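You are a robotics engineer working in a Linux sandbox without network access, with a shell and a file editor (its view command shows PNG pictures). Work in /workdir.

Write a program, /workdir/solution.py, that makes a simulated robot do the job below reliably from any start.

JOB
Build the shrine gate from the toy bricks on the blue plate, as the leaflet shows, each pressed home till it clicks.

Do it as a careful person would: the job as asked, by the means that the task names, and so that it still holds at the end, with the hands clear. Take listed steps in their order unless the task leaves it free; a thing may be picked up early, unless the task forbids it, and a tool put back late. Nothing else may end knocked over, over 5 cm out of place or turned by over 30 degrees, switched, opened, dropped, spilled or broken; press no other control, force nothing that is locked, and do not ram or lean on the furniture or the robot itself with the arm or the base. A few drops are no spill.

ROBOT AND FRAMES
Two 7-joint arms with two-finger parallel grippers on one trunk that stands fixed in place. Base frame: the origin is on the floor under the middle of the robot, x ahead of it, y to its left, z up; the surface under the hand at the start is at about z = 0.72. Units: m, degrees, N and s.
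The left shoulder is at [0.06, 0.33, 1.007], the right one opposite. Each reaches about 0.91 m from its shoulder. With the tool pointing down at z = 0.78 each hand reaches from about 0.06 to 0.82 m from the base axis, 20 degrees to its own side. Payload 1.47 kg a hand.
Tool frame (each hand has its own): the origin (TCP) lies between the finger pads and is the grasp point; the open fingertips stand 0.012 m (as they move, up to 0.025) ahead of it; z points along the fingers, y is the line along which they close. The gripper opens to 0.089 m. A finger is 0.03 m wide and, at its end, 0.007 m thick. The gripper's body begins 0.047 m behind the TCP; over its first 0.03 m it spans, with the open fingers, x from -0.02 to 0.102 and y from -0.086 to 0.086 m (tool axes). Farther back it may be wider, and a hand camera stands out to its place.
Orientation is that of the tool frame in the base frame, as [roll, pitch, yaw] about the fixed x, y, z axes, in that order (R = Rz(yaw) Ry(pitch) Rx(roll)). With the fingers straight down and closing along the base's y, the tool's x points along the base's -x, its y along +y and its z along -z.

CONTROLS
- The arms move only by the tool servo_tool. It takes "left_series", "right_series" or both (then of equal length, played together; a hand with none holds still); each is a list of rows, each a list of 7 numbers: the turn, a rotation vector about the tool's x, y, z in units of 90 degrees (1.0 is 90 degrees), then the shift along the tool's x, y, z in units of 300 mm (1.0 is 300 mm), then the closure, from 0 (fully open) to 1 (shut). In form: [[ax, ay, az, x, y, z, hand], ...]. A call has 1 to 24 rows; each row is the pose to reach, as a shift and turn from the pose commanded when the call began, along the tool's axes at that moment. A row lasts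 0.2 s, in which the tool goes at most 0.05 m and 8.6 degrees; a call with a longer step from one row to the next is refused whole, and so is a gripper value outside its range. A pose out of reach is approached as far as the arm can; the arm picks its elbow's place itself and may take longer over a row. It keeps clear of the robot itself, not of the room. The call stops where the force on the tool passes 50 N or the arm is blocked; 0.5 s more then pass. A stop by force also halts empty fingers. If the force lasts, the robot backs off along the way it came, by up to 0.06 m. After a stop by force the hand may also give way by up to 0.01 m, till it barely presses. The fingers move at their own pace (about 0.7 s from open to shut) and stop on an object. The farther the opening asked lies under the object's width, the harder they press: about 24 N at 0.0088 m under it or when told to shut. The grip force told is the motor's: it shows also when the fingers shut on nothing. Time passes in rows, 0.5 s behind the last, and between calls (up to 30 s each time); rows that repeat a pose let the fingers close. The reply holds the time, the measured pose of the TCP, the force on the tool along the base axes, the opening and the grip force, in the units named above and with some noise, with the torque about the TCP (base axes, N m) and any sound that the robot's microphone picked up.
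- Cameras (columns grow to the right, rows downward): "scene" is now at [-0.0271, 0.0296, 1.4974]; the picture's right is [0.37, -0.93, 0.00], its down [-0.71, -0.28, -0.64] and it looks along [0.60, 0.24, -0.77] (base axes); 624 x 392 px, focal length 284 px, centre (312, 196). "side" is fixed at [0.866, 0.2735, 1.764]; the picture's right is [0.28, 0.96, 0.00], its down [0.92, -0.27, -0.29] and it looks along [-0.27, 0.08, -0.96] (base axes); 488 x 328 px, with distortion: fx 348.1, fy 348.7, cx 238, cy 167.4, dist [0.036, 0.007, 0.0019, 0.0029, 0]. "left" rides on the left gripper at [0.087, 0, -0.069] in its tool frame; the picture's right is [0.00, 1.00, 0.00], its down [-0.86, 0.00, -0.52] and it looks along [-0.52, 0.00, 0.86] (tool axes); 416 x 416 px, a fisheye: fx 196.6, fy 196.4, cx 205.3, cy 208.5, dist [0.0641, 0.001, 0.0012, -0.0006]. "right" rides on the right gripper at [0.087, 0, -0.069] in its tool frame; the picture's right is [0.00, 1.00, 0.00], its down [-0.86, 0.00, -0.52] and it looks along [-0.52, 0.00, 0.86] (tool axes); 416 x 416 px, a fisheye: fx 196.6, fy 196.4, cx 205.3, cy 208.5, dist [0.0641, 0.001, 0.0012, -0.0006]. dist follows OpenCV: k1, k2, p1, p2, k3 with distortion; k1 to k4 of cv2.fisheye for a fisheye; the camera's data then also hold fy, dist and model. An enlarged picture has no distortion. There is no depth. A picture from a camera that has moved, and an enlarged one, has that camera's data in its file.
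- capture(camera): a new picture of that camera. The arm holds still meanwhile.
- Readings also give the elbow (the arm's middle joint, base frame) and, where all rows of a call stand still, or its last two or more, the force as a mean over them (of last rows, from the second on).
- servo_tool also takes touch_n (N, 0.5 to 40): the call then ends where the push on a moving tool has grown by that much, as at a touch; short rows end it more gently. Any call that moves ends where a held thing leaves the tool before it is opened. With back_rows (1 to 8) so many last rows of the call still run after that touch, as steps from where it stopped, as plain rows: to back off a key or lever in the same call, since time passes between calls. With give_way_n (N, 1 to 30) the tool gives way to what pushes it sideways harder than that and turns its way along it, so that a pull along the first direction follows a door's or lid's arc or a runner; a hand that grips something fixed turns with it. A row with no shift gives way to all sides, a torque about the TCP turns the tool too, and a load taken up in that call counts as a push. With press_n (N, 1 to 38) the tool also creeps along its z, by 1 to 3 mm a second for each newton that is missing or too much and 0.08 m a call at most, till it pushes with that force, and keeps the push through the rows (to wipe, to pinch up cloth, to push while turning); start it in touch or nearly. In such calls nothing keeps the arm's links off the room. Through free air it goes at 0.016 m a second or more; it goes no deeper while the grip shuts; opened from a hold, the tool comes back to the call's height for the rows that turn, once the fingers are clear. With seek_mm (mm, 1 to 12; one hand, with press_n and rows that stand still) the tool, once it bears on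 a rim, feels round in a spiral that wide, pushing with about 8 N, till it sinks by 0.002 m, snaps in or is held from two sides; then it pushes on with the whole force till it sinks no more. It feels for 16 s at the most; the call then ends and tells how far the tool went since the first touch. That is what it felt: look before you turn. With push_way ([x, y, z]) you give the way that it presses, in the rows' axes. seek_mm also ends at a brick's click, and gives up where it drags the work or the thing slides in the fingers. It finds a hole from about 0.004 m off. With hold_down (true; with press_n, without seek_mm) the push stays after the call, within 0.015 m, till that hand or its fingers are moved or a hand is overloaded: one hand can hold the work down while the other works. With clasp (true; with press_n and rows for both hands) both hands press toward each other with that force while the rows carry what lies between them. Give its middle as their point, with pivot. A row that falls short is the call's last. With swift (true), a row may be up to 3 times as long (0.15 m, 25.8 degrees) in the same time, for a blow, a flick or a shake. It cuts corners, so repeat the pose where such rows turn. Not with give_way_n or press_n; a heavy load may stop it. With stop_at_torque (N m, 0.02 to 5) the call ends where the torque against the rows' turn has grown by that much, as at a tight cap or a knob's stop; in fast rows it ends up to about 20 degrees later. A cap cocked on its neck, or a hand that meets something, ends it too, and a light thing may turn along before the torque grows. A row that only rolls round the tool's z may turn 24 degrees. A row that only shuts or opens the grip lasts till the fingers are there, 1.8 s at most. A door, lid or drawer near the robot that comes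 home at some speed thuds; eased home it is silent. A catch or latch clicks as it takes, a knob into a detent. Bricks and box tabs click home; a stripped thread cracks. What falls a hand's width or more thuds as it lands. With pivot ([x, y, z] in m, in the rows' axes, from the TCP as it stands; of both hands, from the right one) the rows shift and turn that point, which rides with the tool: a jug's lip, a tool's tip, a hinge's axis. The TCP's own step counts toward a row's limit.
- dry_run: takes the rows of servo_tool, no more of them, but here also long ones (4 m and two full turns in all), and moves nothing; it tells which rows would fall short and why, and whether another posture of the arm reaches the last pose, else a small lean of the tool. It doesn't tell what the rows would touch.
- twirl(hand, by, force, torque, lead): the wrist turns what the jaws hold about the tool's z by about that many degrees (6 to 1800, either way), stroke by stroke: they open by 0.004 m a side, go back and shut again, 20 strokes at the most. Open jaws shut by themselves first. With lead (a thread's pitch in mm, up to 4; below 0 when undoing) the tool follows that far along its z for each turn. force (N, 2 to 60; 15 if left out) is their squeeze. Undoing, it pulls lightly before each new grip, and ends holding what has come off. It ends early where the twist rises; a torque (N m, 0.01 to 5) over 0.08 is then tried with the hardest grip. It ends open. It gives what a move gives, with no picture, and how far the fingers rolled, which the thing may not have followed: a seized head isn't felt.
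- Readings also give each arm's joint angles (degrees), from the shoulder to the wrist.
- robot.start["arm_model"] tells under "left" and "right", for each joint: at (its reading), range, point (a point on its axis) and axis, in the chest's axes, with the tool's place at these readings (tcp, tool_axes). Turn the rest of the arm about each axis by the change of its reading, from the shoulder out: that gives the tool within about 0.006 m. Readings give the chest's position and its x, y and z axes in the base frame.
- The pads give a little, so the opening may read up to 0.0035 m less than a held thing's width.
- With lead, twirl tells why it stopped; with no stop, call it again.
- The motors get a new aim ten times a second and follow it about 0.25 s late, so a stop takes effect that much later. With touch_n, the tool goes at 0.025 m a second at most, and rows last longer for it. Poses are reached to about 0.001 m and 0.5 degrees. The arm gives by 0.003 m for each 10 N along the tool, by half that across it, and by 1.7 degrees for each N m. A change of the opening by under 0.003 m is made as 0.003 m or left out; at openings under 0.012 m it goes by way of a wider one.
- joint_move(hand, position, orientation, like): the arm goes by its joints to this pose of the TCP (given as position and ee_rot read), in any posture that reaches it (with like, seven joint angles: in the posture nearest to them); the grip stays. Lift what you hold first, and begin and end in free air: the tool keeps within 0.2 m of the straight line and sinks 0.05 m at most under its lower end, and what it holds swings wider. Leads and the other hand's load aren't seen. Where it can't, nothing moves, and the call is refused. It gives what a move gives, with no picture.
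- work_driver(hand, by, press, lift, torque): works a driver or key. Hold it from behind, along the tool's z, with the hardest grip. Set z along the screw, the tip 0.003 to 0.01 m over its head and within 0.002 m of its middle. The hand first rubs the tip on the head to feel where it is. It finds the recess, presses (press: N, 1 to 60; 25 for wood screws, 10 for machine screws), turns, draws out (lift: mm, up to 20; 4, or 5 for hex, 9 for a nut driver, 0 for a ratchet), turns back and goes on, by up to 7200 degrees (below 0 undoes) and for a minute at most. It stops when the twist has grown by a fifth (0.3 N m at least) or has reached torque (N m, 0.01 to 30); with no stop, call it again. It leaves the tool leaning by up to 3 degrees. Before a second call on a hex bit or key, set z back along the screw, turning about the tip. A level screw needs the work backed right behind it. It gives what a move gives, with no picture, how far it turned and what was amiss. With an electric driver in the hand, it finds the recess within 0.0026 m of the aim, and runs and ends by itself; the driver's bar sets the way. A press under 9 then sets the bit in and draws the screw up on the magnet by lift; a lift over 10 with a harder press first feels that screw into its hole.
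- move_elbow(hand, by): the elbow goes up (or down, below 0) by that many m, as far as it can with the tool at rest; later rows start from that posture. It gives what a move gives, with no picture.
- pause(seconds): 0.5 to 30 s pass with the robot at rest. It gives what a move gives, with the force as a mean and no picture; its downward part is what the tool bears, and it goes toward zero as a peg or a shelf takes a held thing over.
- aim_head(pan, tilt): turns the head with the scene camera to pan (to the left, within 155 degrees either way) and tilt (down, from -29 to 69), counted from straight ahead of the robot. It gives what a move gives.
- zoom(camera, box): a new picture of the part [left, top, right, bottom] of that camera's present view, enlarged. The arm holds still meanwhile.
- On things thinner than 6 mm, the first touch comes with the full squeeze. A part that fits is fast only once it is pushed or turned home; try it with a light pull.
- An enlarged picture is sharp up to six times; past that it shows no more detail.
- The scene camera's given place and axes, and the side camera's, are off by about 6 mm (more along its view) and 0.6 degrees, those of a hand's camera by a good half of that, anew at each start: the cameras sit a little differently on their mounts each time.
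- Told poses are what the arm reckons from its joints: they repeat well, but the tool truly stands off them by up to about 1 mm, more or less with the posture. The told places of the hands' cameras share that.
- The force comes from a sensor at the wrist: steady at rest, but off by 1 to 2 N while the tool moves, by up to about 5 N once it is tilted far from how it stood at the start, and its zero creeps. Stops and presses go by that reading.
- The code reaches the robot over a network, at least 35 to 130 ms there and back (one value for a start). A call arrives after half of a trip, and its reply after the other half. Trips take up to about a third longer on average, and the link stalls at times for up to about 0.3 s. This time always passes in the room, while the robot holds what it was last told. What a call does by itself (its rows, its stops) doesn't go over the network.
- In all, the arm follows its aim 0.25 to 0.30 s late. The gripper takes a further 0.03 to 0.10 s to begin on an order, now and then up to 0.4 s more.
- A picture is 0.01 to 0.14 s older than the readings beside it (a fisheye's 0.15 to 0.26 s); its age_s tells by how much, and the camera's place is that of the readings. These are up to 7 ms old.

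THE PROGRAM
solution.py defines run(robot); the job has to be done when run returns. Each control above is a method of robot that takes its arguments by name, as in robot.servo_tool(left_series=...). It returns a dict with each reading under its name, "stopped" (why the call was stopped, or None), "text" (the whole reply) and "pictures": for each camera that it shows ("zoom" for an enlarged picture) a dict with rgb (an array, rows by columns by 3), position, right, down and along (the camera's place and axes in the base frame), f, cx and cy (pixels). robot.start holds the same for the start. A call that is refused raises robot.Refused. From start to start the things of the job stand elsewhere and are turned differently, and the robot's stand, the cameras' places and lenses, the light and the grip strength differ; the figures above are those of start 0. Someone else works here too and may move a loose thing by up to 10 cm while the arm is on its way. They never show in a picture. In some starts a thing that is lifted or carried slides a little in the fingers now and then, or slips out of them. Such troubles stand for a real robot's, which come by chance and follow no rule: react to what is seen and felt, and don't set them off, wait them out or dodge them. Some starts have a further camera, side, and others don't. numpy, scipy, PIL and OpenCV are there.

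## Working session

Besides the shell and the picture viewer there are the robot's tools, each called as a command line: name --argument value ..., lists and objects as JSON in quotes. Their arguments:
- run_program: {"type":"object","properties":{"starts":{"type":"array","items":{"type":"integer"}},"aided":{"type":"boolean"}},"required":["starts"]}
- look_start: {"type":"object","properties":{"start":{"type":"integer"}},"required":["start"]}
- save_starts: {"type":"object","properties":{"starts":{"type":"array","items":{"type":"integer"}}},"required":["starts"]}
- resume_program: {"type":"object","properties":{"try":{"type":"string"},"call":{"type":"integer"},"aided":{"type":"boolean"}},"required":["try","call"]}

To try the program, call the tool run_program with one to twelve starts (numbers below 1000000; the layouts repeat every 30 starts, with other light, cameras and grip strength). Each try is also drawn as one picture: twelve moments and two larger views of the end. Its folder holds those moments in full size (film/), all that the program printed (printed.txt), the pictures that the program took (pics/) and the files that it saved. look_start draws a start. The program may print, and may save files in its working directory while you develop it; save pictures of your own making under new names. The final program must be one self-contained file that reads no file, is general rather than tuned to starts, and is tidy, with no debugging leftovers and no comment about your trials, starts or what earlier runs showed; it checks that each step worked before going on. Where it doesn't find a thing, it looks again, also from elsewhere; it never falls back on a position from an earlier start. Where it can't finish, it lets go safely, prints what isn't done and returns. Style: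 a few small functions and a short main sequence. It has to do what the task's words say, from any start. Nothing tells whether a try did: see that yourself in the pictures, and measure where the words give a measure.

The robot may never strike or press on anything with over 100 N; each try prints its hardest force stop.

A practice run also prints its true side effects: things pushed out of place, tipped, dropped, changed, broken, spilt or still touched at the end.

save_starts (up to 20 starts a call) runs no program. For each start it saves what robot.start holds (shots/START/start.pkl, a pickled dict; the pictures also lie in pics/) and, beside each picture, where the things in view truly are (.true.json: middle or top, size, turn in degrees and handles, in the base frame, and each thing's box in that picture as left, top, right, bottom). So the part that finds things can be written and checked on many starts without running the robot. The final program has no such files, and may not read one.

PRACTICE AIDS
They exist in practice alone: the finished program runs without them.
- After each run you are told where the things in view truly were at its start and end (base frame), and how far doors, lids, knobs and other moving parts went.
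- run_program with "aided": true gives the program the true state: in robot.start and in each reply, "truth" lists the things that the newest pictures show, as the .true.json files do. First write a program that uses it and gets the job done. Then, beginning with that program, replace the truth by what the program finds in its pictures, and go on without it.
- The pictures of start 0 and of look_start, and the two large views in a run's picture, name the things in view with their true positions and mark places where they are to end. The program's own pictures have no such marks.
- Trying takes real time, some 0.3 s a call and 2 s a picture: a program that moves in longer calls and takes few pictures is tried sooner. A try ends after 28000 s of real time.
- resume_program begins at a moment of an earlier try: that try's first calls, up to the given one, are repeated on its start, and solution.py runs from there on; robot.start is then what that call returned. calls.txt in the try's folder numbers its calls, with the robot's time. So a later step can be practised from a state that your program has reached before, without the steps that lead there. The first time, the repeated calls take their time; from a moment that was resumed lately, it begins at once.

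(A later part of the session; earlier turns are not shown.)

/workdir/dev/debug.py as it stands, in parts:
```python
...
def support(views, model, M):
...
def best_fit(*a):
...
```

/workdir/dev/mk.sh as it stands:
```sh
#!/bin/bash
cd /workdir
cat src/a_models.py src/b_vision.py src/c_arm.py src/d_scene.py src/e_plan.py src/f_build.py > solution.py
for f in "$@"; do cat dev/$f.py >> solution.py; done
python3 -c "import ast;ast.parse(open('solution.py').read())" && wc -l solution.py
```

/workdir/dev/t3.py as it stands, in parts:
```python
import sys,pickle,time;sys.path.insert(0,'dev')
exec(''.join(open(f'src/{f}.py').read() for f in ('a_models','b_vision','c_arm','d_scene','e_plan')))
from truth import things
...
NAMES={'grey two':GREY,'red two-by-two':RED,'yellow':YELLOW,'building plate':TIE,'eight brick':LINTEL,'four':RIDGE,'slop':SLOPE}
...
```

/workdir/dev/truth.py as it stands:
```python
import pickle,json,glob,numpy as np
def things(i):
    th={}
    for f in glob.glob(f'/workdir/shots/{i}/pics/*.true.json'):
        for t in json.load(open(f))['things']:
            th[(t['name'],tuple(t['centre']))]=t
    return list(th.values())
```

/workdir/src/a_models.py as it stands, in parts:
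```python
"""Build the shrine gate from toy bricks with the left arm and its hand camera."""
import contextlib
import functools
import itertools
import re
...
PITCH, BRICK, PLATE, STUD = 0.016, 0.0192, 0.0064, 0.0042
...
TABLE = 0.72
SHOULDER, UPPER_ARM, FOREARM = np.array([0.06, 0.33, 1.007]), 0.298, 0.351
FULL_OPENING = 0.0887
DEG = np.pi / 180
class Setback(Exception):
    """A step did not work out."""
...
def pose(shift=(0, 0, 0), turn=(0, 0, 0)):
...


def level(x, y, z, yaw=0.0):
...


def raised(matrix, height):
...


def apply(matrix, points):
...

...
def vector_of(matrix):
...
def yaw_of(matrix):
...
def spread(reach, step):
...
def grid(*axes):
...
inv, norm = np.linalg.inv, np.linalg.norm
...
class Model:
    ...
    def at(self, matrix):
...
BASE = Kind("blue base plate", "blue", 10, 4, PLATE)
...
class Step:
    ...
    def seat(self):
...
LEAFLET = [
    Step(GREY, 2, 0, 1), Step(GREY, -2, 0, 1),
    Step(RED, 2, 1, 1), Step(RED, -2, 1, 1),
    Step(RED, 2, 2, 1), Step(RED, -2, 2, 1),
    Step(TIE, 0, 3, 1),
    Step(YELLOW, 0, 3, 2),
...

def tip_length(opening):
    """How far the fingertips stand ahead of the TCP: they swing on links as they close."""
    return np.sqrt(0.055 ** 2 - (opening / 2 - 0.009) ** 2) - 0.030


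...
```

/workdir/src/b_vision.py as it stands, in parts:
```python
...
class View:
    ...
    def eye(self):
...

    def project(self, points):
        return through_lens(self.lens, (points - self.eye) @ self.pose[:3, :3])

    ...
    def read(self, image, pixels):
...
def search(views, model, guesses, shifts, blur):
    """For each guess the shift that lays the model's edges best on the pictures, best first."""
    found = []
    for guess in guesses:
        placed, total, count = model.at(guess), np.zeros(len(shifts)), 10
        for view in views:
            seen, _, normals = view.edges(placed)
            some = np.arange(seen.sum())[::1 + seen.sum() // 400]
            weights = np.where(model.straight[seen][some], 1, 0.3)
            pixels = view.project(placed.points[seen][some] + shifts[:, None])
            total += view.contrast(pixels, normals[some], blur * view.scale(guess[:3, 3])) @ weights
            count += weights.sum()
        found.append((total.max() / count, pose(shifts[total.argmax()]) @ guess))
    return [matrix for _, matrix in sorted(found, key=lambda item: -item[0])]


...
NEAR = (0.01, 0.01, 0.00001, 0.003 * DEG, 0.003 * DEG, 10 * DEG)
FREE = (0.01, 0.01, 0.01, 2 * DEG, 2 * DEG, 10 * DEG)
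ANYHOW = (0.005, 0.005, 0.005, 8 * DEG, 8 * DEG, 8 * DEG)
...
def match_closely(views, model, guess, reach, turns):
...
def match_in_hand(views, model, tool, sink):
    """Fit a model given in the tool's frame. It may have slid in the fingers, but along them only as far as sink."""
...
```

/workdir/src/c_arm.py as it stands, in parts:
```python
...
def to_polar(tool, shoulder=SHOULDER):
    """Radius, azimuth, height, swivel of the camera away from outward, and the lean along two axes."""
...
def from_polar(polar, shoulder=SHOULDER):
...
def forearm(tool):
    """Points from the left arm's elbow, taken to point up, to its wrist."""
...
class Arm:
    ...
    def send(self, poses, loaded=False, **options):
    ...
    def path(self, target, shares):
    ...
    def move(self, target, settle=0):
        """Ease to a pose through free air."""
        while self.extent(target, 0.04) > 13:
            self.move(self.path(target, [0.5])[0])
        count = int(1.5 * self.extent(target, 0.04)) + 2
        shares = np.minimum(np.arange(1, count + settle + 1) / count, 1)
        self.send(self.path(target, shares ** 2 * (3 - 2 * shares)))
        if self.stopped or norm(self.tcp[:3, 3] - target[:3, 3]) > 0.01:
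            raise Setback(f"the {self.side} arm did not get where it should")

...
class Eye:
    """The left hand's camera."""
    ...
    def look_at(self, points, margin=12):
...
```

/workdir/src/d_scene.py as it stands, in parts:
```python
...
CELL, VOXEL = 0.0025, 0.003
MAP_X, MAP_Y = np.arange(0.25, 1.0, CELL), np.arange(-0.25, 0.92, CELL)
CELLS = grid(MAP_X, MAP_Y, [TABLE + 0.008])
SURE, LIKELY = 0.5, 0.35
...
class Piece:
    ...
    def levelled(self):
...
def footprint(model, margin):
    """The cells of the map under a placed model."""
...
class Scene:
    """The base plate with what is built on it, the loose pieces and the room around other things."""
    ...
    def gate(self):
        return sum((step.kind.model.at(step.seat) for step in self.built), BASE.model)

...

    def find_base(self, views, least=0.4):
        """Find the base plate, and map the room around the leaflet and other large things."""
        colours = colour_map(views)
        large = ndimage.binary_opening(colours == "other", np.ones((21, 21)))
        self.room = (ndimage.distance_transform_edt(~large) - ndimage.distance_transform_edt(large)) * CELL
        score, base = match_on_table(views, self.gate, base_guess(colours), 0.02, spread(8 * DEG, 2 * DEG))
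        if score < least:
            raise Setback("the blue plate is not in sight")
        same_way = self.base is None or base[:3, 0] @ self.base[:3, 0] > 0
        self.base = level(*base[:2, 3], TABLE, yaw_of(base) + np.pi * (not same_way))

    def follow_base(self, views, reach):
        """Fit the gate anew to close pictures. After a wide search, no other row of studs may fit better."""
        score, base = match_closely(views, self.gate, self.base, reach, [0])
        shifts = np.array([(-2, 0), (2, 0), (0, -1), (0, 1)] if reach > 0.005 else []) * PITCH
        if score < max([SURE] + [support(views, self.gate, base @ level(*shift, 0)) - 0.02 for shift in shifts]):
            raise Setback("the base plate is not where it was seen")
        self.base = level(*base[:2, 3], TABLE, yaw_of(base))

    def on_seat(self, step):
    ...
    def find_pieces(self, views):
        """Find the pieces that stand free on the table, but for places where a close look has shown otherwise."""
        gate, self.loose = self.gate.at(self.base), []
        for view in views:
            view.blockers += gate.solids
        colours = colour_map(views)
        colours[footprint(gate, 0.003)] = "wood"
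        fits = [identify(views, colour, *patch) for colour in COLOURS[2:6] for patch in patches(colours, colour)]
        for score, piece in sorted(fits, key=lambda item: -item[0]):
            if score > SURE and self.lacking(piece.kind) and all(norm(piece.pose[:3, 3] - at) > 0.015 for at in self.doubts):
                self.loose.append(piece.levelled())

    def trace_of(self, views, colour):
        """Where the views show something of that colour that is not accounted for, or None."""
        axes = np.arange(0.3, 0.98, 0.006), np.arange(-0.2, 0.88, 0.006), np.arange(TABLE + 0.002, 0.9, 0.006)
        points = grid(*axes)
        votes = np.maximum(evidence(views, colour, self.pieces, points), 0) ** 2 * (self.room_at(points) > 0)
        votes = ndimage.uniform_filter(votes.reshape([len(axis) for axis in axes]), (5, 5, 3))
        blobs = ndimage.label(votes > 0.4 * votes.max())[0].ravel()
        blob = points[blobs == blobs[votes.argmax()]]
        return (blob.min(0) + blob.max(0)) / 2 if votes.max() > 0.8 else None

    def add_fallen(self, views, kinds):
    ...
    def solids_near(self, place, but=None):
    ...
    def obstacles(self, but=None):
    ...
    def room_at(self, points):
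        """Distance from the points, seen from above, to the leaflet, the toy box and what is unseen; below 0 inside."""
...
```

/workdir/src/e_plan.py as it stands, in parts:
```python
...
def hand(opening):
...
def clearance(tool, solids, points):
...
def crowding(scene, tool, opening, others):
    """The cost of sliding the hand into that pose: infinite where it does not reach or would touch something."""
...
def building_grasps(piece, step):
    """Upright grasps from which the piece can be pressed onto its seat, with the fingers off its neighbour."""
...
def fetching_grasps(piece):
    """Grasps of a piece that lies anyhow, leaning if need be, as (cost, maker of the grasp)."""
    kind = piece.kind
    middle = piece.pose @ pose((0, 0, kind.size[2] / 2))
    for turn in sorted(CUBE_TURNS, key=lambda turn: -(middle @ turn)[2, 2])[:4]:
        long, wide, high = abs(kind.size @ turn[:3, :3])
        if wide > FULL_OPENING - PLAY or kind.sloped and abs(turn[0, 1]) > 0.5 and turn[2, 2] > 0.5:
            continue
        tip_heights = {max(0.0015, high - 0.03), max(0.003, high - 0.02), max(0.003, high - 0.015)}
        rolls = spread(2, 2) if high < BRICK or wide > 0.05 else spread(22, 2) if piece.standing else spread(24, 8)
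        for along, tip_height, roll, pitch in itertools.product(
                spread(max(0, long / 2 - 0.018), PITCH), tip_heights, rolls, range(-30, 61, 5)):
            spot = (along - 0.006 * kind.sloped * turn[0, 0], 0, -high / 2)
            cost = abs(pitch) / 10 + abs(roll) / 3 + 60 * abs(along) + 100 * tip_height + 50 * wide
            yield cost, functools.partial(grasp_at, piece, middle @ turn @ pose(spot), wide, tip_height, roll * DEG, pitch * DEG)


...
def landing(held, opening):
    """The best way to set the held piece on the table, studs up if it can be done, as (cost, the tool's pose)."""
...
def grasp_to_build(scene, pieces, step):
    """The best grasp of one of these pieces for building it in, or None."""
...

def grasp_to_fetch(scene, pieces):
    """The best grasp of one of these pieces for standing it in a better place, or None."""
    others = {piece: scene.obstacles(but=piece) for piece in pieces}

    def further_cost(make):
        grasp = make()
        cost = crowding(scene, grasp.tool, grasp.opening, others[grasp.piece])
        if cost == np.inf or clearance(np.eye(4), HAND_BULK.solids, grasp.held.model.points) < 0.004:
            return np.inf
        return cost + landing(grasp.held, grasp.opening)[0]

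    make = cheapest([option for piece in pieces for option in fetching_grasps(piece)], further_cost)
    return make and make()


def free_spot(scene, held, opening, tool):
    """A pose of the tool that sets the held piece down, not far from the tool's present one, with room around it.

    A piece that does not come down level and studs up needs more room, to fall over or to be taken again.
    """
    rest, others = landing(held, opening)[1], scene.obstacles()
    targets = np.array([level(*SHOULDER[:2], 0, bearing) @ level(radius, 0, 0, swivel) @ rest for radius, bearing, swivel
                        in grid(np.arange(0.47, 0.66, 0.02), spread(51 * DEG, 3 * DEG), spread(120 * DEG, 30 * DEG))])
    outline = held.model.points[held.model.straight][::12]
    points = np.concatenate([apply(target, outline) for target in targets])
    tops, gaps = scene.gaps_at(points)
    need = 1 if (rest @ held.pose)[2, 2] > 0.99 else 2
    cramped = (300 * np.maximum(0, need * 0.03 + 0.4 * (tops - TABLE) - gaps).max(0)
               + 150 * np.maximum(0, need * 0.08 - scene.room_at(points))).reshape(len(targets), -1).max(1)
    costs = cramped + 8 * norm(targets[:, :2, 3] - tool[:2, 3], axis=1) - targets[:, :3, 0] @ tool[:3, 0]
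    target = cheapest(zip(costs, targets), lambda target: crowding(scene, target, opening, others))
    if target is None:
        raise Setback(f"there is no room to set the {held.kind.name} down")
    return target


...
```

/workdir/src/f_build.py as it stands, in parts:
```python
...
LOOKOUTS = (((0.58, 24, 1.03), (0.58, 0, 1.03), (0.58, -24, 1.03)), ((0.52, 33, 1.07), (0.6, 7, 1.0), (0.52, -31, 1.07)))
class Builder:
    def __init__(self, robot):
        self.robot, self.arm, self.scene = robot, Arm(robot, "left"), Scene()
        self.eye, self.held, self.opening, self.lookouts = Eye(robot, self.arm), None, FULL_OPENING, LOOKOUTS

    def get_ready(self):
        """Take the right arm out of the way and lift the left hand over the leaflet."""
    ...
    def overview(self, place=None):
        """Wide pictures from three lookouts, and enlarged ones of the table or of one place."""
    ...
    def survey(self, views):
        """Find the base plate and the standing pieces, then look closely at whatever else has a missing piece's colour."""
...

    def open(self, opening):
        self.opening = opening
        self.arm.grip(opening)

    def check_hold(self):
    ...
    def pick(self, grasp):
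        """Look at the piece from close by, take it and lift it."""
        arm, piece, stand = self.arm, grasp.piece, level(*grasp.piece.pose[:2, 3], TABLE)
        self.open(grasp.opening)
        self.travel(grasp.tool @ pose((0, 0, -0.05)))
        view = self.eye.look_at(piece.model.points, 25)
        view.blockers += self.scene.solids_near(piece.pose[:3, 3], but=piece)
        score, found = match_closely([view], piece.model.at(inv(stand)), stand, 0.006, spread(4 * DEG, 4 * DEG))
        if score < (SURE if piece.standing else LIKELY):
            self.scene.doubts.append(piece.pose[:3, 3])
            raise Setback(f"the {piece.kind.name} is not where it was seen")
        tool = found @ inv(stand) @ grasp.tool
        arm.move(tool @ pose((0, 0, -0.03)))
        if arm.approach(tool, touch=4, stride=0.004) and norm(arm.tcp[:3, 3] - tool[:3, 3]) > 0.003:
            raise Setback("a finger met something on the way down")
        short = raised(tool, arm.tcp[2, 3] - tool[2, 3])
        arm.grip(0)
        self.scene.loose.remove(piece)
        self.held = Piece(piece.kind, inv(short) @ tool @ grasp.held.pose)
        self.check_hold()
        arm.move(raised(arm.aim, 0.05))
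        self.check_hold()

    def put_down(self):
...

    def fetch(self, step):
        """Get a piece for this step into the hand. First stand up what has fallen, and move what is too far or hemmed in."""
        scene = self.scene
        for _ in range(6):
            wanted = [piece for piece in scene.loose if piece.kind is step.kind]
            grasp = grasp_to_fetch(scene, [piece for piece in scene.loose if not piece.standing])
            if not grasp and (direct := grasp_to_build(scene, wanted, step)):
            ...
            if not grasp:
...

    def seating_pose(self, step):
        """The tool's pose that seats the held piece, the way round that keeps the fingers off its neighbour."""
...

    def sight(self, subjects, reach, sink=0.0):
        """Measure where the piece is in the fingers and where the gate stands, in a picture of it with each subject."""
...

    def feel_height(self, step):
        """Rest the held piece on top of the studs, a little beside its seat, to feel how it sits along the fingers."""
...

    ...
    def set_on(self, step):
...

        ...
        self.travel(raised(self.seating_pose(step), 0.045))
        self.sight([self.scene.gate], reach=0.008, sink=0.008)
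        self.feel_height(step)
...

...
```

```bash
cd /workdir && rm -rf dev/src_v4 && cp -r src dev/src_v4 && python3 - <<'EOF'
import re
def sub(path, old, new):
    s=open(path).read(); assert s.count(old)==1,(path,old,s.count(old)); open(path,'w').write(s.replace(old,new))
A,B,C,D,E,F=[f'src/{n}.py' for n in ('a_models','b_vision','c_arm','d_scene','e_plan','f_build')]
# models
sub(A,'''def tip_length(opening):''','''def assembly(steps):
    return sum((step.kind.model.at(step.seat) for step in steps), BASE.model)


def tip_length(opening):''')
sub(A,'import contextlib\n','import contextlib\nimport copy\n')
# vision
sub(B,'''    def project(self, points):''','''    def behind(self, solids):
        view = copy.copy(self)
        view.blockers = self.blockers + solids
        return view

    def project(self, points):''')
sub(B,'''FREE = (0.01''','''SEEMING = (0.01, 0.01, 0.002, 0.25 * DEG, 0.25 * DEG, 10 * DEG)
FREE = (0.01''')
# arm
sub(C,'''raise Setback(f"the {self.side} arm did not get where it should")''','''raise Setback(f"the {self.side} arm did not get where it should ({self.stopped or 'it fell short'})")''')
# scene
sub(D,'''        return sum((step.kind.model.at(step.seat) for step in self.built), BASE.model)''','''        return assembly(self.built)''')
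sub(D,'least=0.4','least=0.3')
sub(D,'''    def follow_base(self, views, reach):
        """Fit the gate anew to close pictures. After a wide search, no other row of studs may fit better."""
        score, base = match_closely(views, self.gate, self.base, reach, [0])
        shifts = np.array([(-2, 0), (2, 0), (0, -1), (0, 1)] if reach > 0.005 else []) * PITCH
        if score < max([SURE] + [support(views, self.gate, base @ level(*shift, 0)) - 0.02 for shift in shifts]):
            raise Setback("the base plate is not where it was seen")
        self.base = level(*base[:2, 3], TABLE, yaw_of(base))
''','''    def follow_base(self, views, seat, reach):
        """Fit the gate anew to close pictures. After a wide search, no other row of studs may fit better.

        The gate truly stands level on the table, so its seeming lift and tilt about the seat are the camera's error.
        Return that error.
        """
        model, known = self.gate.at(inv(seat)), self.base @ seat
        near = match_closely(views, model, known, reach, [0])[1]
        score, fit = best_fit(views, model, [raised(near, rise) for rise in spread(0.001, 0.001)], SEEMING, near)
        shifts = np.array([(-2, 0), (2, 0), (0, -1), (0, 1)] if reach > 0.005 else []) * PITCH
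        if score < max([SURE] + [support(views, model, fit @ level(*shift, 0)) - 0.02 for shift in shifts]):
            raise Setback("the base plate is not where it was seen")
        self.base = level(*fit[:2, 3], known[2, 3], yaw_of(fit)) @ inv(seat)
        return fit @ inv(self.base @ seat)
''')
sub(D,'''        gate, self.loose = self.gate.at(self.base), []
        for view in views:
            view.blockers += gate.solids
''','''        gate, self.loose = self.gate.at(self.base), []
        views = [view.behind(gate.solids) for view in views]
''')
sub(D,'''        for view in views:
            view.blockers += self.solids_near(place)
''','''        views = [view.behind(self.solids_near(place)) for view in views]
''')
sub(D,'''        votes = ndimage.uniform_filter(votes.reshape([len(axis) for axis in axes]), (5, 5, 3))
        blobs = ndimage.label(votes > 0.4 * votes.max())[0].ravel()
        blob = points[blobs == blobs[votes.argmax()]]
        return (blob.min(0) + blob.max(0)) / 2 if votes.max() > 0.8 else None
''','''        for at in self.doubts:
            votes[norm(points - at, axis=1) < 0.04] *= 0.6
        votes = ndimage.uniform_filter(votes.reshape([len(axis) for axis in axes]), (5, 5, 3))
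        borne = (points[:, 2] < TABLE + 0.03) | (norm(points[:, :2] - self.base[:2, 3], axis=1) < 0.11)
        peak = np.argmax(votes.ravel() * borne)
        blobs = ndimage.label(votes > 0.4 * votes.flat[peak])[0].ravel()
        blob = points[blobs == blobs[peak]]
        return (blob.min(0) + blob.max(0)) / 2 if votes.flat[peak] > 0.8 else None
''')
# plan
sub(E,'''        rolls = spread(2, 2) if high < BRICK or wide > 0.05 else spread(22, 2) if piece.standing else spread(24, 8)
''','''        rolls = spread(2, 2) if wide > 0.05 else spread(14, 2) if piece.standing else spread(24, 8)
''')
sub(E,'''            spot = (along - 0.006 * kind.sloped * turn[0, 0], 0, -high / 2)
''','''            if abs(roll) > 2 and tip_height + wide * np.tan(abs(roll) * DEG) > high - STUD - 0.008:
                continue
            spot = (along - 0.006 * kind.sloped * turn[0, 0], 0, -high / 2)
''')
sub(E,'''def grasp_to_fetch(scene, pieces):''','''def shut_out(scene, piece):
    """Whether the piece is too far, or too near the gate as that grows, to be gripped for building."""
    last = max(index for index, step in enumerate(LEAFLET) if step.kind is piece.kind)
    gate = assembly(LEAFLET[:last]).at(scene.base).points
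    return all(crowding(scene, grasp.tool, grasp.opening, gate) == np.inf for grasp in building_grasps(piece, LEAFLET[last]))


def grasp_to_fetch(scene, pieces):''')
sub(E,'''    rest, others = landing(held, opening)[1], scene.obstacles()
    targets = np.array([level(*SHOULDER[:2], 0, bearing) @ level(radius, 0, 0, swivel) @ rest for radius, bearing, swivel
                        in grid(np.arange(0.47, 0.66, 0.02), spread(51 * DEG, 3 * DEG), spread(120 * DEG, 30 * DEG))])
''','''    rest, others = landing(held, opening)[1], scene.obstacles()
    need, radii = (1, 0.56 + spread(0.1, 0.02)) if (rest @ held.pose)[2, 2] > 0.99 else (2, 0.58 + spread(0.06, 0.02))
    targets = np.array([level(*SHOULDER[:2], 0, bearing) @ level(radius, 0, 0, swivel) @ rest for radius, bearing, swivel
                        in grid(radii, spread(51 * DEG, 3 * DEG), spread(120 * DEG, 30 * DEG))])
''')
sub(E,'''    need = 1 if (rest @ held.pose)[2, 2] > 0.99 else 2
''','''    tops[0] = TABLE + LEAFLET[-1].seat[2, 3]
''')
# build
sub(F,'> 0.6:','> 1.2:')
sub(F,'''        self.eye, self.held, self.opening, self.lookouts = Eye(robot, self.arm), None, FULL_OPENING, LOOKOUTS
''','''        self.eye, self.held, self.opening, self.lookouts = Eye(robot, self.arm), None, FULL_OPENING, LOOKOUTS
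        self.awkward = []
''')
sub(F,'''                    break

    def open(self''','''                    break
        self.awkward = [piece for piece in scene.loose if not piece.standing or shut_out(scene, piece)]

    def open(self''')
sub(F,'''        view = self.eye.look_at(piece.model.points, 25)
        view.blockers += self.scene.solids_near(piece.pose[:3, 3], but=piece)
''','''        view = self.eye.look_at(piece.model.points, 25).behind(self.scene.solids_near(piece.pose[:3, 3], but=piece))
''')
sub(F,'''        self.check_hold()
        arm.move(raised(arm.aim, 0.05))''','''        arm.move(raised(arm.aim, 0.05))''')
s=open(F).read()
a=s.index('    def fetch(self, step):');b=s.index('    def seating_pose')
s=s[:a]+'''    def relocate(self, pieces):
        """Stand one of these pieces in a better place; tell whether any of them could be gripped."""
        if grasp := grasp_to_fetch(self.scene, pieces):
            self.pick(grasp)
            self.put_down()
            if not grasp.piece.standing:
                self.survey(self.overview())
        return bool(grasp)

    def fetch(self, step):
        """Get a piece for this step into the hand. First stand up what has fallen, and move what is too far or hemmed in."""
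        scene = self.scene
        for _ in range(14):
            if self.relocate([piece for piece in scene.loose if piece in self.awkward]):
                continue
            wanted = [piece for piece in scene.loose if piece.kind is step.kind]
            if grasp := grasp_to_build(scene, wanted, step):
                return self.pick(grasp)
            neighbours = [piece for piece in scene.loose if piece not in wanted and any(
                clearance(other.pose, other.kind.model.solids, piece.model.points) < 0.025 for other in wanted)]
            if not (self.relocate(wanted) or self.relocate(neighbours)):
                break
        raise Setback(f"no {step.kind.name} is in sight that can be gripped")

'''+s[b:]
a=s.index('    def sight(self');b=s.index('    def feel_height')
s=s[:a]+'''    def sight(self, step, subjects, reach, sink=0.0):
        """Measure where the gate stands and where the piece is in the fingers, in a picture of it with each subject."""
        scene, model, tool = self.scene, self.held.model, self.arm.tcp
        self.check_hold()
        views = [self.eye.look_at(np.r_[apply(tool, model.points), apply(scene.base, subject.points)], 20)
                 for subject in subjects]
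        seen_tool = scene.follow_base([view.behind(model.at(tool).solids) for view in views], step.seat, reach) @ tool
        score, found = match_in_hand(views, model, seen_tool, sink)
        if score < LIKELY:
            raise Setback(f"the {step.kind.name} does not sit in the fingers as it should")
        self.held.pose = inv(seen_tool) @ found @ self.held.pose

'''+s[b:]
s=s.replace('self.sight([self.scene.gate','self.sight(step, [self.scene.gate')
open(F,'w').write(s)
EOF
cat > dev/t11.py <<'EOF'
import sys;sys.path.insert(0,'dev')
from t3 import *
from multiprocessing import Pool
PU=np.array([1e3,1/DEG,1e3,1/DEG,1/DEG,1/DEG])
def scene_of(i):
    sc=Scene();big=np.zeros((len(MAP_X),len(MAP_Y)),bool)
    for t in things(i):
        M=level(*t['centre'][:2],TABLE,t['yaw']*DEG);k=[v for n,v in NAMES.items() if n in t['name']]
        if 'blue' in t['name']: sc.base=M
        elif k: sc.loose.append(Piece(k[0],M))
        else: big|=(abs(apply(inv(M),CELLS)[:,:2])<np.array(t['size'][:2])/2).all(1).reshape(big.shape)
    sc.room=(ndimage.distance_transform_edt(~big)-ndimage.distance_transform_edt(big))*CELL
    return sc
def f(i):
    sc=scene_of(i);out=[];t0=time.process_time();minroom=1
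    awk=[p for p in sc.loose if shut_out(sc,p)]
    for n,step in enumerate(LEAFLET):
        for _ in range(14):
            wanted=[p for p in sc.loose if p.kind is step.kind]
            g=grasp_to_fetch(sc,[p for p in sc.loose if p in awk])
            if not g:
                g=grasp_to_build(sc,wanted,step)
                if g: break
                nb=[p for p in sc.loose if p not in wanted and any(clearance(o.pose,o.kind.model.solids,p.model.points)<0.025 for o in wanted)]
                g=grasp_to_fetch(sc,wanted) or grasp_to_fetch(sc,nb)
            if not g: return i,out,'FAIL',step.kind.name
            sc.loose.remove(g.piece);T=free_spot(sc,g.held,g.opening,g.tool);P=Piece(g.piece.kind,T@g.held.pose)
            sc.loose.append(P.levelled());a,b=to_polar(g.tool)*PU,to_polar(T)*PU
            out.append(f"{n}:{g.piece.kind.name.split()[1]} r{a[0]:.0f}({a[4]:.0f},{a[5]:.0f})>{b[0]:.0f}"+(f" t{t:.0f}" if (t:=np.degrees(np.arccos(min(1,P.pose[2,2]))))>1 else ''))
        else: return i,out,'LOOP'
        minroom=min(minroom,sc.room_at(apply(g.tool,hand(g.opening).points)).min())
        sc.loose.remove(g.piece);sc.built.append(step)
    return i,'; '.join(out),round(minroom*1e3),round(time.process_time()-t0)
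if __name__=='__main__':
    with Pool(2) as p:
        for r in p.imap(f,range(30)): print(*r,flush=True)
EOF
timeout 560 python3 dev/t11.py
```

```text
0  -13 1
1 0:2x2 r718(-3,-4)>660; 0:2x2 r733(-2,-10)>580; 0:2x3 r714(8,-6)>660 15 3
2 ['0:2x8 r395(2,4)>460', '0:2x3 r725(1,-6)>660'] FAIL red 2x8 brick
3 0:2x2 r517(-0,0)>460; 0:2x2 r708(-2,-4)>660; 0:2x2 r727(-0,-10)>660; 0:2x8 r736(-8,-12)>660; 0:2x3 r725(18,-8)>600 -1 6
4 0:2x4 r555(0,0)>600; 0:2x3 r743(14,-14)>660 -19 2
5 0:2x8 r723(-7,-7)>660; 0:2x2 r744(-12,-16)>600 22 2
6 0:2x2 r726(2,-10)>660; 0:2x2 r753(17,-18)>660 66 2
7 0:2x8 r432(5,2)>460; 0:2x2 r742(8,-13)>660; 0:2x3 r769(19,-23)>660 -22 3
8 0:2x2 r713(-1,-5)>640; 0:2x2 r751(4,-15)>660 -1 2
9 0:2x2 r736(7,-13)>660; 0:2x2 r734(-9,-12)>660; 0:2x3 r732(10,-11)>620 22 2
10 0:2x8 r745(-2,-12)>660; 0:2x3 r748(-3,-13)>660 11 5
11 0:2x2 r715(3,-4)>660; 0:2x3 r708(5,-2)>660; 0:2x2 r744(0,-15)>460 -5 3
12 0:2x2 r709(2,-4)>660; 0:2x2 r735(9,-12)>560; 0:2x8 r742(11,-12)>660; 0:2x3 r762(10,-18)>660 40 6
13 0:2x8 r383(10,3)>460; 0:2x3 r758(21,-22)>660 -4 2
14 0:2x2 r735(-2,-10)>540; 0:2x3 r726(8,-7)>660 9 1
15 ['0:2x3 r707(4,-3)>660', '0:2x2 r728(9,-12)>660', '0:2x2 r561(-18,18)>580', '7:2x2 r574(-3,4)>580', '7:2x2 r580(-2,4)>580', '7:2x2 r580(-2,4)>580', '7:2x2 r580(-2,4)>580', '7:2x2 r580(-2,4)>580', '7:2x2 r580(-2,4)>580', '7:2x2 r580(-2,4)>580', '7:2x2 r580(-2,4)>580', '7:2x2 r580(-2,4)>580', '7:2x2 r580(-2,4)>580', '7:2x2 r580(-2,4)>580', '7:2x2 r580(-2,4)>580', '7:2x2 r580(-2,4)>580', '7:2x2 r580(-2,4)>580'] LOOP
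16 0:2x2 r736(-9,-12)>660; 0:2x8 r718(0,-4)>560; 0:2x3 r719(4,-5)>600 7 4
17 ['0:2x2 r493(0,0)>520', '0:2x2 r650(0,0)>540', '0:2x2 r734(-1,-10)>660', '0:2x8 r753(-1,-14)>660'] FAIL black 2x3 slope
18 0:2x2 r511(0,0)>560; 0:2x8 r744(-1,-12)>660; 0:2x3 r752(1,-14)>660 36 6
19 0:2x8 r716(4,-4)>660; 0:2x3 r725(-1,-6)>660 -10 2
20 0:2x8 r392(4,2)>460; 0:2x3 r761(-4,-17)>660 15 4
21 0:2x2 r753(-11,-17)>660; 0:2x3 r752(6,-14)>660 29 2
22 0:2x3 r753(16,-19)>660; 0:2x8 r764(-18,-20)>660 5 6
23 ['0:2x8 r714(-2,-4)>660', '0:2x2 r716(-1,-5)>660', '0:2x2 r710(-2,-4)>640'] FAIL black 2x3 slope
24 0:2x2 r720(1,-5)>640; 0:2x4 r546(-0,0)>620; 0:2x2 r714(-3,-4)>580; 0:2x2 r732(-5,-9)>660; 0:2x2 r755(9,-18)>660 -11 5
25 0:2x2 r549(0,0)>520; 0:2x8 r715(-9,-4)>600; 0:2x3 r734(16,-12)>660 21 5
26 0:2x2 r720(-2,-5)>660; 0:2x3 r717(8,-6)>660; 0:2x8 r755(-4,-14)>660 44 7
27 0:2x8 r755(-23,-20)>660; 0:2x3 r758(10,-16)>660 -2 4
28 ['0:2x2 r721(-1,-5)>660', '0:2x3 r725(6,-8)>660', '0:2x8 r371(-30,2)>540'] FAIL red 2x8 brick
29 0:2x2 r524(0,0)>580; 0:2x2 r749(-2,-15)>660; 0:2x3 r731(3,-8)>620; 0:2x8 r762(-16,-19)>660 -13 5
```

```bash
cd /workdir && cat > dev/t30.py <<'EOF'
import sys;sys.path.insert(0,'dev')
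from t11 import *
COL={'red':(0,0,255),'grey':(130,130,130),'yellow':(0,220,220),'black':(0,0,0),'blue':(255,0,0)}
def pic(sc,k=2):
    im=np.full(sc.room.shape+(3,),(150,200,220),np.uint8);im[sc.room<0]=255
    for p in sc.pieces: im[footprint(p.model,0)]=COL[p.kind.colour]
    r=norm(CELLS[:,:2]-SHOULDER[:2],axis=1).reshape(sc.room.shape)
    for q in (.4,.5,.6,.695): im[abs(r-q)<CELL/2]=(0,150,0)
    return cv2.resize(im[::-1,::-1][30:250,30:440],None,fx=k,fy=k,interpolation=cv2.INTER_NEAREST)
if __name__=='__main__':
    ims=[pic(scene_of(int(a))) for a in sys.argv[1:]]
    cv2.imwrite('dev/m1.png',np.vstack([np.hstack(ims[i:i+2]) for i in range(0,len(ims),2)]))
EOF
python3 dev/t30.py 2 17 23 28
```

```text
(no output)
```

View /workdir/dev/m1.png

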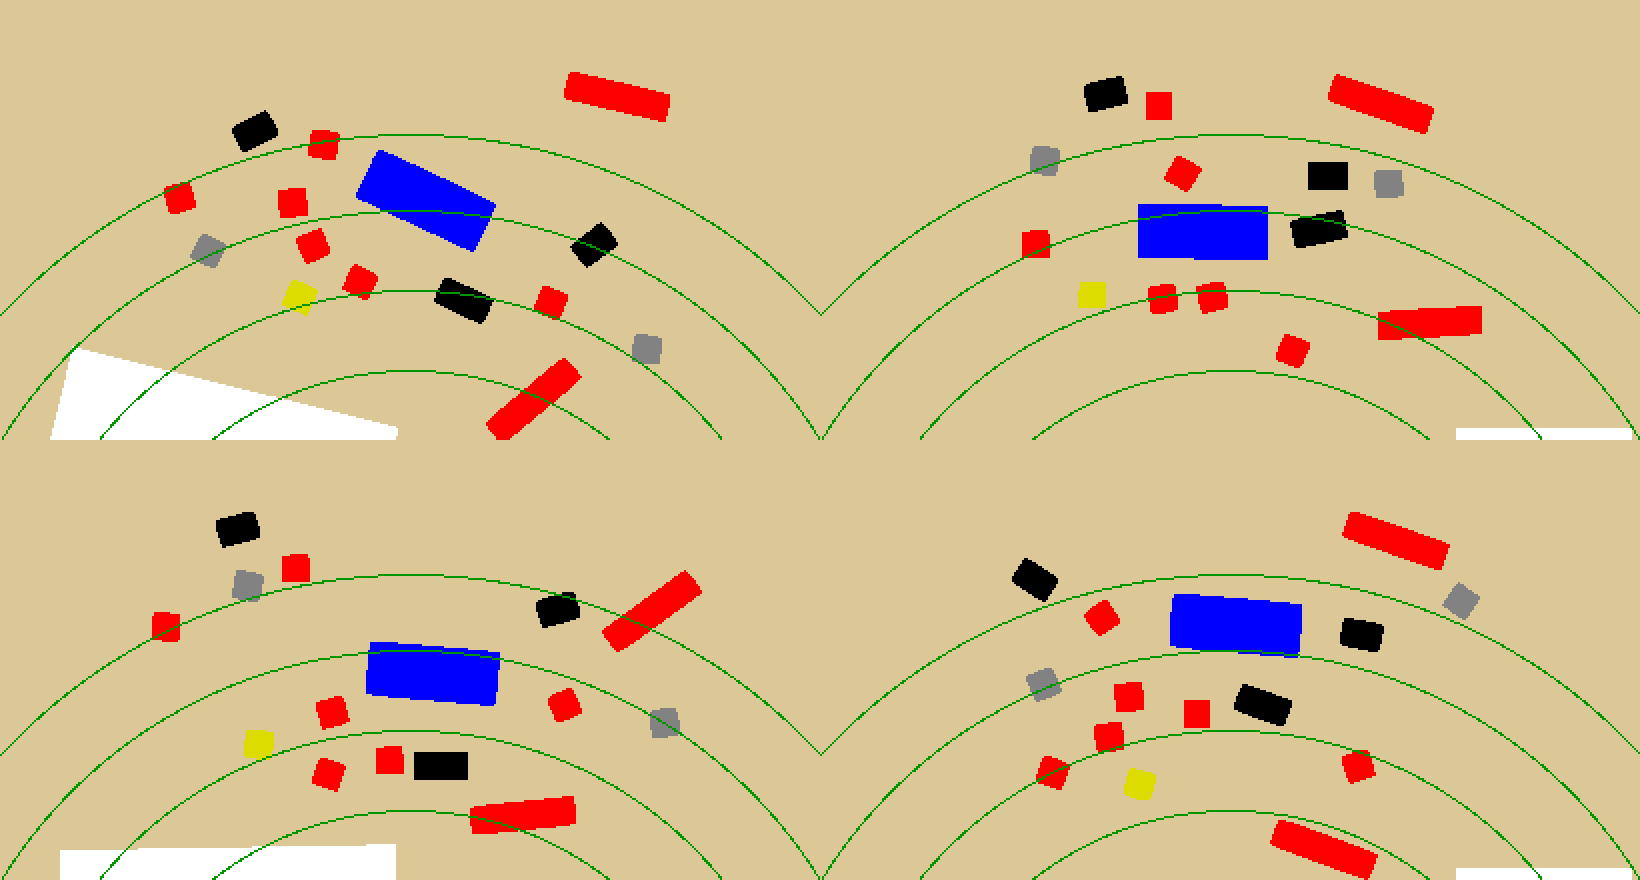

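```bash
cd /workdir && cat > dev/rolls.py <<'EOF'
import sys,glob,re;sys.path.insert(0,'dev')
from t3 import *
PU=np.array([1e3,1/DEG,1e3,1/DEG,1/DEG,1/DEG])
for f in sorted(glob.glob('runs/0[12]*/dbg.txt')):
    L=open(f).read().split('\n')
    for i,l in enumerate(L):
        m=re.search(r'^\[(\d+).*PICK (\S+\(.*?\)) polar \[(.*?)\] open (\S+)',l)
        if m:
            p=np.array(m[3].split(),float)/PU
            if len(p)!=6: continue
            M=from_polar(p);roll=np.degrees(np.arcsin(M[2,1]));pitch=np.degrees(np.arcsin(M[2,0]))
            if abs(roll)>7:
                nxt=[x for x in L[i+1:i+30] if re.search(r'\] (pick|put_down)|Setback',x)][:2]
                print(f.split('/')[1],m[1],m[2][:22],'up' in m[2],f'r{p[0]:.3f} z{p[2]:.4f} roll{roll:.0f} pitch{pitch:.0f}','|',' | '.join(re.sub(r'^\[.*?\] ','',x)[:34] for x in nxt))
EOF
python3 dev/rolls.py
```

```text
018_start1 242 red2x8plate(0.490,0.34 True r0.463 z0.8009 roll-12 pitch-29 | pick FAILED the red 2x8 plate is n | Setback: the red 2x8 plate is not 
023_start2 368 red2x8brick(0.802,0.07 False r0.778 z0.7539 roll-22 pitch0 | pick w 0.0329 [85, 'P86'] cpu 0.4 | Setback: the red 2x8 brick is not 
023_start2 391 red2x8brick(0.614,0.32 False r0.564 z0.7638 roll22 pitch-14 | pick FAILED the red 2x8 brick is n | Setback: the red 2x8 brick is not 
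023_start2 414 red2x8brick(0.612,0.32 True r0.572 z0.7579 roll-8 pitch59 | pick FAILED the left arm did not g | Setback: the left arm did not get 
023_start2 437 red2x8brick(0.612,0.32 True r0.571 z0.7578 roll-8 pitch59 | pick FAILED the left arm did not g | Setback: the left arm did not get 
023_start2 451 red2x8brick(0.614,0.32 False r0.563 z0.7638 roll22 pitch-14 | pick FAILED the red 2x8 brick is n | Setback: the red 2x8 brick is not 
023_start2 476 red2x8brick(0.612,0.32 True r0.571 z0.7578 roll-8 pitch59 | pick FAILED the left arm did not g | Setback: the left arm did not get 
023_start2 490 red2x8brick(0.614,0.32 False r0.563 z0.7638 roll22 pitch-14 | pick FAILED the red 2x8 brick is n | Setback: the red 2x8 brick is not 
023_start8 127 red2x2brick(0.618,0.23 True r0.559 z0.7670 roll8 pitch35 | pick w 0.0327 [74, 'P75'] cpu 0.3 | put_down [478.82 131.04] polar [48
023_start8 468 red2x8brick(0.717,0.25 True r0.662 z0.7629 roll-18 pitch-25 | pick FAILED the red 2x8 brick is n | Setback: the red 2x8 brick is not 
023_start8 507 red2x8brick(0.717,0.25 True r0.661 z0.7652 roll-19 pitch-23 | pick FAILED the red 2x8 brick is n | Setback: the red 2x8 brick is not 
023_start8 546 red2x8brick(0.717,0.25 True r0.661 z0.7653 roll-18 pitch-23 | pick FAILED the red 2x8 brick is n | Setback: the red 2x8 brick is not 
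023_start9 356 red2x8plate(0.714,0.31 True r0.646 z0.7564 roll16 pitch47 | pick FAILED the red 2x8 plate is n | Setback: the red 2x8 plate is not 
024_start10 285 red2x8brick(0.791,0.17 False r0.743 z0.7505 roll12 pitch-0 | pick w 0.0336 [90, 'P91'] cpu 0.5 | put_down [667.24  97.25] polar [64
024_start10 397 black2x3slope(0.781,0. False r0.747 z0.7517 roll-12 pitch5 | pick w 0.0333 [74, 'P75'] cpu 0.4 | put_down [675.26 533.47] polar [64
025_start105 50 grey2x2brick(0.598,0.5 True r0.566 z0.7780 roll-35 pitch-25 | pick FAILED the grey 2x2 brick is  | Setback: the grey 2x2 brick is not
025_start105 112 yellow2x2brick(0.552,0 True r0.552 z0.7621 roll-23 pitch1 | pick FAILED the yellow 2x2 brick i | Setback: the yellow 2x2 brick is n
025_start105 172 yellow2x2brick(0.549,0 True r0.549 z0.7618 roll-23 pitch0 | pick FAILED the yellow 2x2 brick i | Setback: the yellow 2x2 brick is n
025_start105 197 yellow2x2brick(0.553,0 True r0.543 z0.7525 roll7 pitch49 | pick FAILED the yellow 2x2 brick i | Setback: the yellow 2x2 brick is n
025_start105 231 yellow2x2brick(0.549,0 True r0.549 z0.7621 roll-23 pitch-0 | pick FAILED the yellow 2x2 brick i | Setback: the yellow 2x2 brick is n
025_start105 620 red2x8brick(0.814,0.11 False r0.776 z0.7558 roll-22 pitch-0 | pick w 0.0317 [90, 'P90'] cpu 0.6 | put_down [636.04  73.69] polar [62
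025_start107 278 red2x2brick(0.552,0.35 False r0.486 z0.7593 roll-20 pitch-23 | pick FAILED the red 2x2 brick is n | Setback: the red 2x2 brick is not 
025_start107 298 red2x2brick(0.555,0.36 False r0.492 z0.7630 roll-22 pitch-9 | pick FAILED the red 2x2 brick is n | Setback: the red 2x2 brick is not 
025_start107 318 red2x2brick(0.582,0.40 False r0.526 z0.7614 roll20 pitch5 | pick FAILED the red 2x2 brick is n | Setback: the red 2x2 brick is not 
025_start107 339 red2x2brick(0.581,0.39 False r0.524 z0.7620 roll22 pitch5 | pick FAILED the red 2x2 brick is n | Setback: the red 2x2 brick is not 
025_start107 360 red2x2brick(0.581,0.38 False r0.515 z0.7639 roll-20 pitch19 | pick FAILED the red 2x2 brick is n | Setback: the red 2x2 brick is not 
025_start107 381 red2x2brick(0.586,0.39 False r0.527 z0.7618 roll18 pitch10 | pick FAILED the red 2x2 brick is n | Setback: the red 2x2 brick is not 
025_start107 401 red2x2brick(0.589,0.38 False r0.522 z0.7644 roll-22 pitch18 | pick FAILED the red 2x2 brick is n | Setback: the red 2x2 brick is not 
025_start108 305 red2x8brick(0.751,0.04 False r0.744 z0.7505 roll12 pitch-0 | pick w 0.034 [92, 'P92'] cpu 0.7 | put_down [639.57  34.9 ] polar [65
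025_start108 435 black2x3slope(0.796,0. False r0.753 z0.7512 roll-14 pitch-0 | pick w 0.034 [76, 'P76'] cpu 0.5 | put_down [673.92 534.94] polar [65
025_start109 49 red2x2brick(0.553,0.40 True r0.505 z0.7508 roll-11 pitch-4 | pick w 0.0331 [38, 'P43'] cpu 0.6 | put_down [623.15 655.12] polar [64
025_start110 404 black2x3slope(0.811,0. False r0.761 z0.7535 roll-14 pitch10 | pick w 0.0327 [72, 'P73'] cpu 0.5 | put_down [676.   531.11] polar [64
025_start111 420 black2x3slope(0.805,0. False r0.752 z0.7525 roll14 pitch5 | pick w 0.0336 [78, 'P78'] cpu 0.4 | put_down [683.82 536.77] polar [64
025_start112 286 red2x8brick(0.807,0.13 False r0.764 z0.7539 roll-10 pitch25 | pick w 0.0332 [91, 'P91'] cpu 0.6 | put_down [653.97  96.15] polar [61
```

```bash
cd /workdir && cat > dev/x_reach.py <<'EOF'

def run(robot):
    np.set_printoptions(precision=1, suppress=True)
    b = Builder(robot); b.get_ready(); arm = b.arm
    for swivel in (90, 0):
        arm.move(from_polar((0.66, -20 * DEG, 0.95, swivel * DEG, 0, -16 * DEG)))
        arm.move(from_polar((0.74, -20 * DEG, 0.80, swivel * DEG, 0, -16 * DEG)), settle=3)
        for r in np.arange(0.75, 0.795, 0.005):
            t = from_polar((r, -20 * DEG, 0.79, swivel * DEG, 0, -16 * DEG))
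            arm.send(arm.path(t, [0.5, 1, 1, 1]))
            rep = robot.pause(seconds=0.5)
            print(swivel, f'{r:.3f}', 'err', vector_of(inv(t) @ arm.tcp) * ([1e3] * 3 + [1 / DEG] * 3), 'elbow', rep['left_elbow'][2], f'model {forearm(t)[0, 2]:.3f}', rep['left_joint angles'][3], arm.stopped, rep['time'], rep['left_force'])
            if arm.stopped or norm(arm.tcp[:3, 3] - t[:3, 3]) > 0.006: break
        t = from_polar((0.66, -20 * DEG, 0.95, swivel * DEG, 0, -16 * DEG)); arm.move(t); print(robot.pause(seconds=0.5)['left_elbow'], forearm(t)[0])
EOF
dev/mk.sh x_reach
```

```text
1306 solution.py
```

run_program --starts '[0]' --aided true

```text
start 0: the program ran to its end; ended at 82 s after 53 calls; force stops 0; side effects: none; picture: runs/026_start0/film.png
truly, at the start (base frame, m): blue base plate middle [0.696, 0.366, 0.725], turned 110.0 degrees; grey two-by-two brick middle [0.549, 0.57, 0.732], turned -62.0 degrees; grey two-by-two brick middle [0.653, -0.012, 0.732], turned -119.0 degrees; red two-by-two brick middle [0.557, 0.437, 0.732], turned -73.0 degrees; red two-by-two brick middle [0.61, 0.609, 0.732], turned -119.0 degrees; red two-by-two brick middle [0.602, 0.275, 0.732], turned -95.0 degrees; red two-by-two brick middle [0.483, 0.258, 0.732], turned -110.0 degrees; red two-by-eight building plate middle [0.463, 0.069, 0.725], turned -79.0 degrees; yellow two-by-two brick middle [0.517, 0.516, 0.732], turned -93.0 degrees; red two-by-two brick middle [0.705, 0.507, 0.732], turned -84.0 degrees; red two-by-two brick middle [0.646, 0.521, 0.732], turned 101.0 degrees; red two-by-eight brick middle [0.698, 0.097, 0.732], turned 76.0 degrees; black two-by-four brick middle [0.626, 0.199, 0.732], turned -108.0 degrees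; black two-by-three sloped brick middle [0.7, 0.21, 0.732], turned -64.0 degrees; black two-by-three sloped brick middle [0.698, 0.567, 0.732], turned 86.0 degrees; leaflet middle [0.378, 0.575, 0.853], turned 91.0 degrees
truly, at the end (base frame, m): blue base plate middle [0.696, 0.366, 0.725], turned 110.0 degrees; grey two-by-two brick middle [0.549, 0.57, 0.732], turned -62.0 degrees; grey two-by-two brick middle [0.653, -0.012, 0.732], turned -119.0 degrees; red two-by-two brick middle [0.557, 0.437, 0.732], turned -73.0 degrees; red two-by-two brick middle [0.61, 0.609, 0.732], turned -119.0 degrees; red two-by-two brick middle [0.602, 0.275, 0.732], turned -95.0 degrees; red two-by-two brick middle [0.483, 0.258, 0.732], turned -110.0 degrees; red two-by-eight building plate middle [0.463, 0.069, 0.725], turned -79.0 degrees; yellow two-by-two brick middle [0.517, 0.516, 0.732], turned -93.0 degrees; red two-by-two brick middle [0.705, 0.507, 0.732], turned -84.0 degrees; red two-by-two brick middle [0.646, 0.521, 0.732], turned 101.0 degrees; red two-by-eight brick middle [0.698, 0.097, 0.732], turned 76.0 degrees; black two-by-four brick middle [0.626, 0.199, 0.732], turned -108.0 degrees; black two-by-three sloped brick middle [0.7, 0.21, 0.732], turned -64.0 degrees; black two-by-three sloped brick middle [0.698, 0.567, 0.732], turned 86.0 degrees; letter block middle [0.32, -0.01, 0.741], turned 165.0 degrees
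90 0.750 err [-0.1 -0.5 -0.3 -0.   0.1  0.2] elbow 1.1099 model 1.119 62.8 None 22.0 [-0.2, 0.3, 0.0]
90 0.755 err [-0.5  0.7 -0.3 -0.2 -0.1 -0. ] elbow 1.103 model 1.112 59.9 None 24.4 [0.1, 0.2, 0.3]
90 0.760 err [ 0.1 -0.1  0.4 -0.2  0.  -0.1] elbow 1.0961 model 1.104 57.4 None 26.9 [-0.1, 0.3, 0.0]
90 0.765 err [ 0.  -0.1  0.2 -0.2 -0.  -0. ] elbow 1.0887 model 1.096 54.4 None 29.4 [0.0, 0.1, 0.0]
90 0.770 err [-0.3 -0.6  0.3 -0.2 -0.  -0. ] elbow 1.0797 model 1.087 51.2 None 31.9 [-0.2, 0.2, -0.1]
90 0.775 err [ 0.2 -0.2 -0.1  0.2 -0.3 -0.2] elbow 1.0678 model 1.076 46.1 None 34.6 [-0.1, 0.2, 0.0]
90 0.780 err [-0.  -0.   0.3  0.2 -0.4 -0.2] elbow 1.0551 model 1.064 41.1 None 37.0 [-0.1, 0.0, 0.1]
90 0.785 err [-0.3  0.1 -0.5 -0.2  0.  -0.1] elbow 1.043 model 1.047 36.9 None 39.5 [-0.1, 0.2, 0.2]
90 0.790 err [-0.5 -0.9 -0.3  0.  -0.1  0.1] elbow 0.9959 model 1.013 18.6 None 42.1 [-0.2, 0.3, 0.1]
90 0.795 err [-0.5 -5.7 -1.6  0.  -0.1  0.1] elbow 0.9959 model 1.007 18.6 None 44.0 [-0.2, 0.2, 0.2]
[0.2459, 0.3172, 1.2389] [0.2 0.3 1.2]
0 0.750 err [-0.2  0.1  0.1  0.1  0.1 -0. ] elbow 1.099 model 1.119 61.8 None 57.0 [-0.1, 0.2, 0.0]
0 0.755 err [-0.2  0.   0.1  0.1  0.1 -0. ] elbow 1.092 model 1.112 59.1 None 59.5 [-0.2, 0.4, 0.1]
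0 0.760 err [-0.  -0.1 -0.2  0.1  0.1 -0. ] elbow 1.0861 model 1.104 56.3 None 61.9 [-0.2, 0.2, 0.0]
0 0.765 err [-0.2  0.   0.1  0.1  0.1 -0. ] elbow 1.0791 model 1.096 53.4 None 64.4 [0.0, 0.2, 0.0]
0 0.770 err [ 0.4 -0.  -0.6  0.   0.   0. ] elbow 1.0701 model 1.087 49.5 None 66.9 [0.1, 0.0, -0.2]
0 0.775 err [0.1 0.  0.5 0.  0.  0. ] elbow 1.0599 model 1.076 45.5 None 69.3 [0.1, 0.0, 0.0]
0 0.780 err [ 0.4  0.2 -0.5  0.   0.   0. ] elbow 1.0491 model 1.064 40.8 None 71.8 [0.0, 0.1, 0.1]
0 0.785 err [-0.5 -0.2  0.1 -0.   0.   0.1] elbow 1.0371 model 1.047 35.7 None 74.3 [-0.1, 0.1, 0.0]
0 0.790 err [-1.4 -0.4  0.  -0.1 -0.2 -0.1] elbow 1.0062 model 1.013 22.7 None 76.9 [0.0, 0.3, 0.0]
0 0.795 err [-5.9 -0.8 -1.3 -0.1 -0.1 -0.1] elbow 1.0062 model 1.007 22.5 None 79.0 [-0.1, 0.3, 0.0]
[0.257, 0.3421, 1.229] [0.2 0.3 1.2]
```

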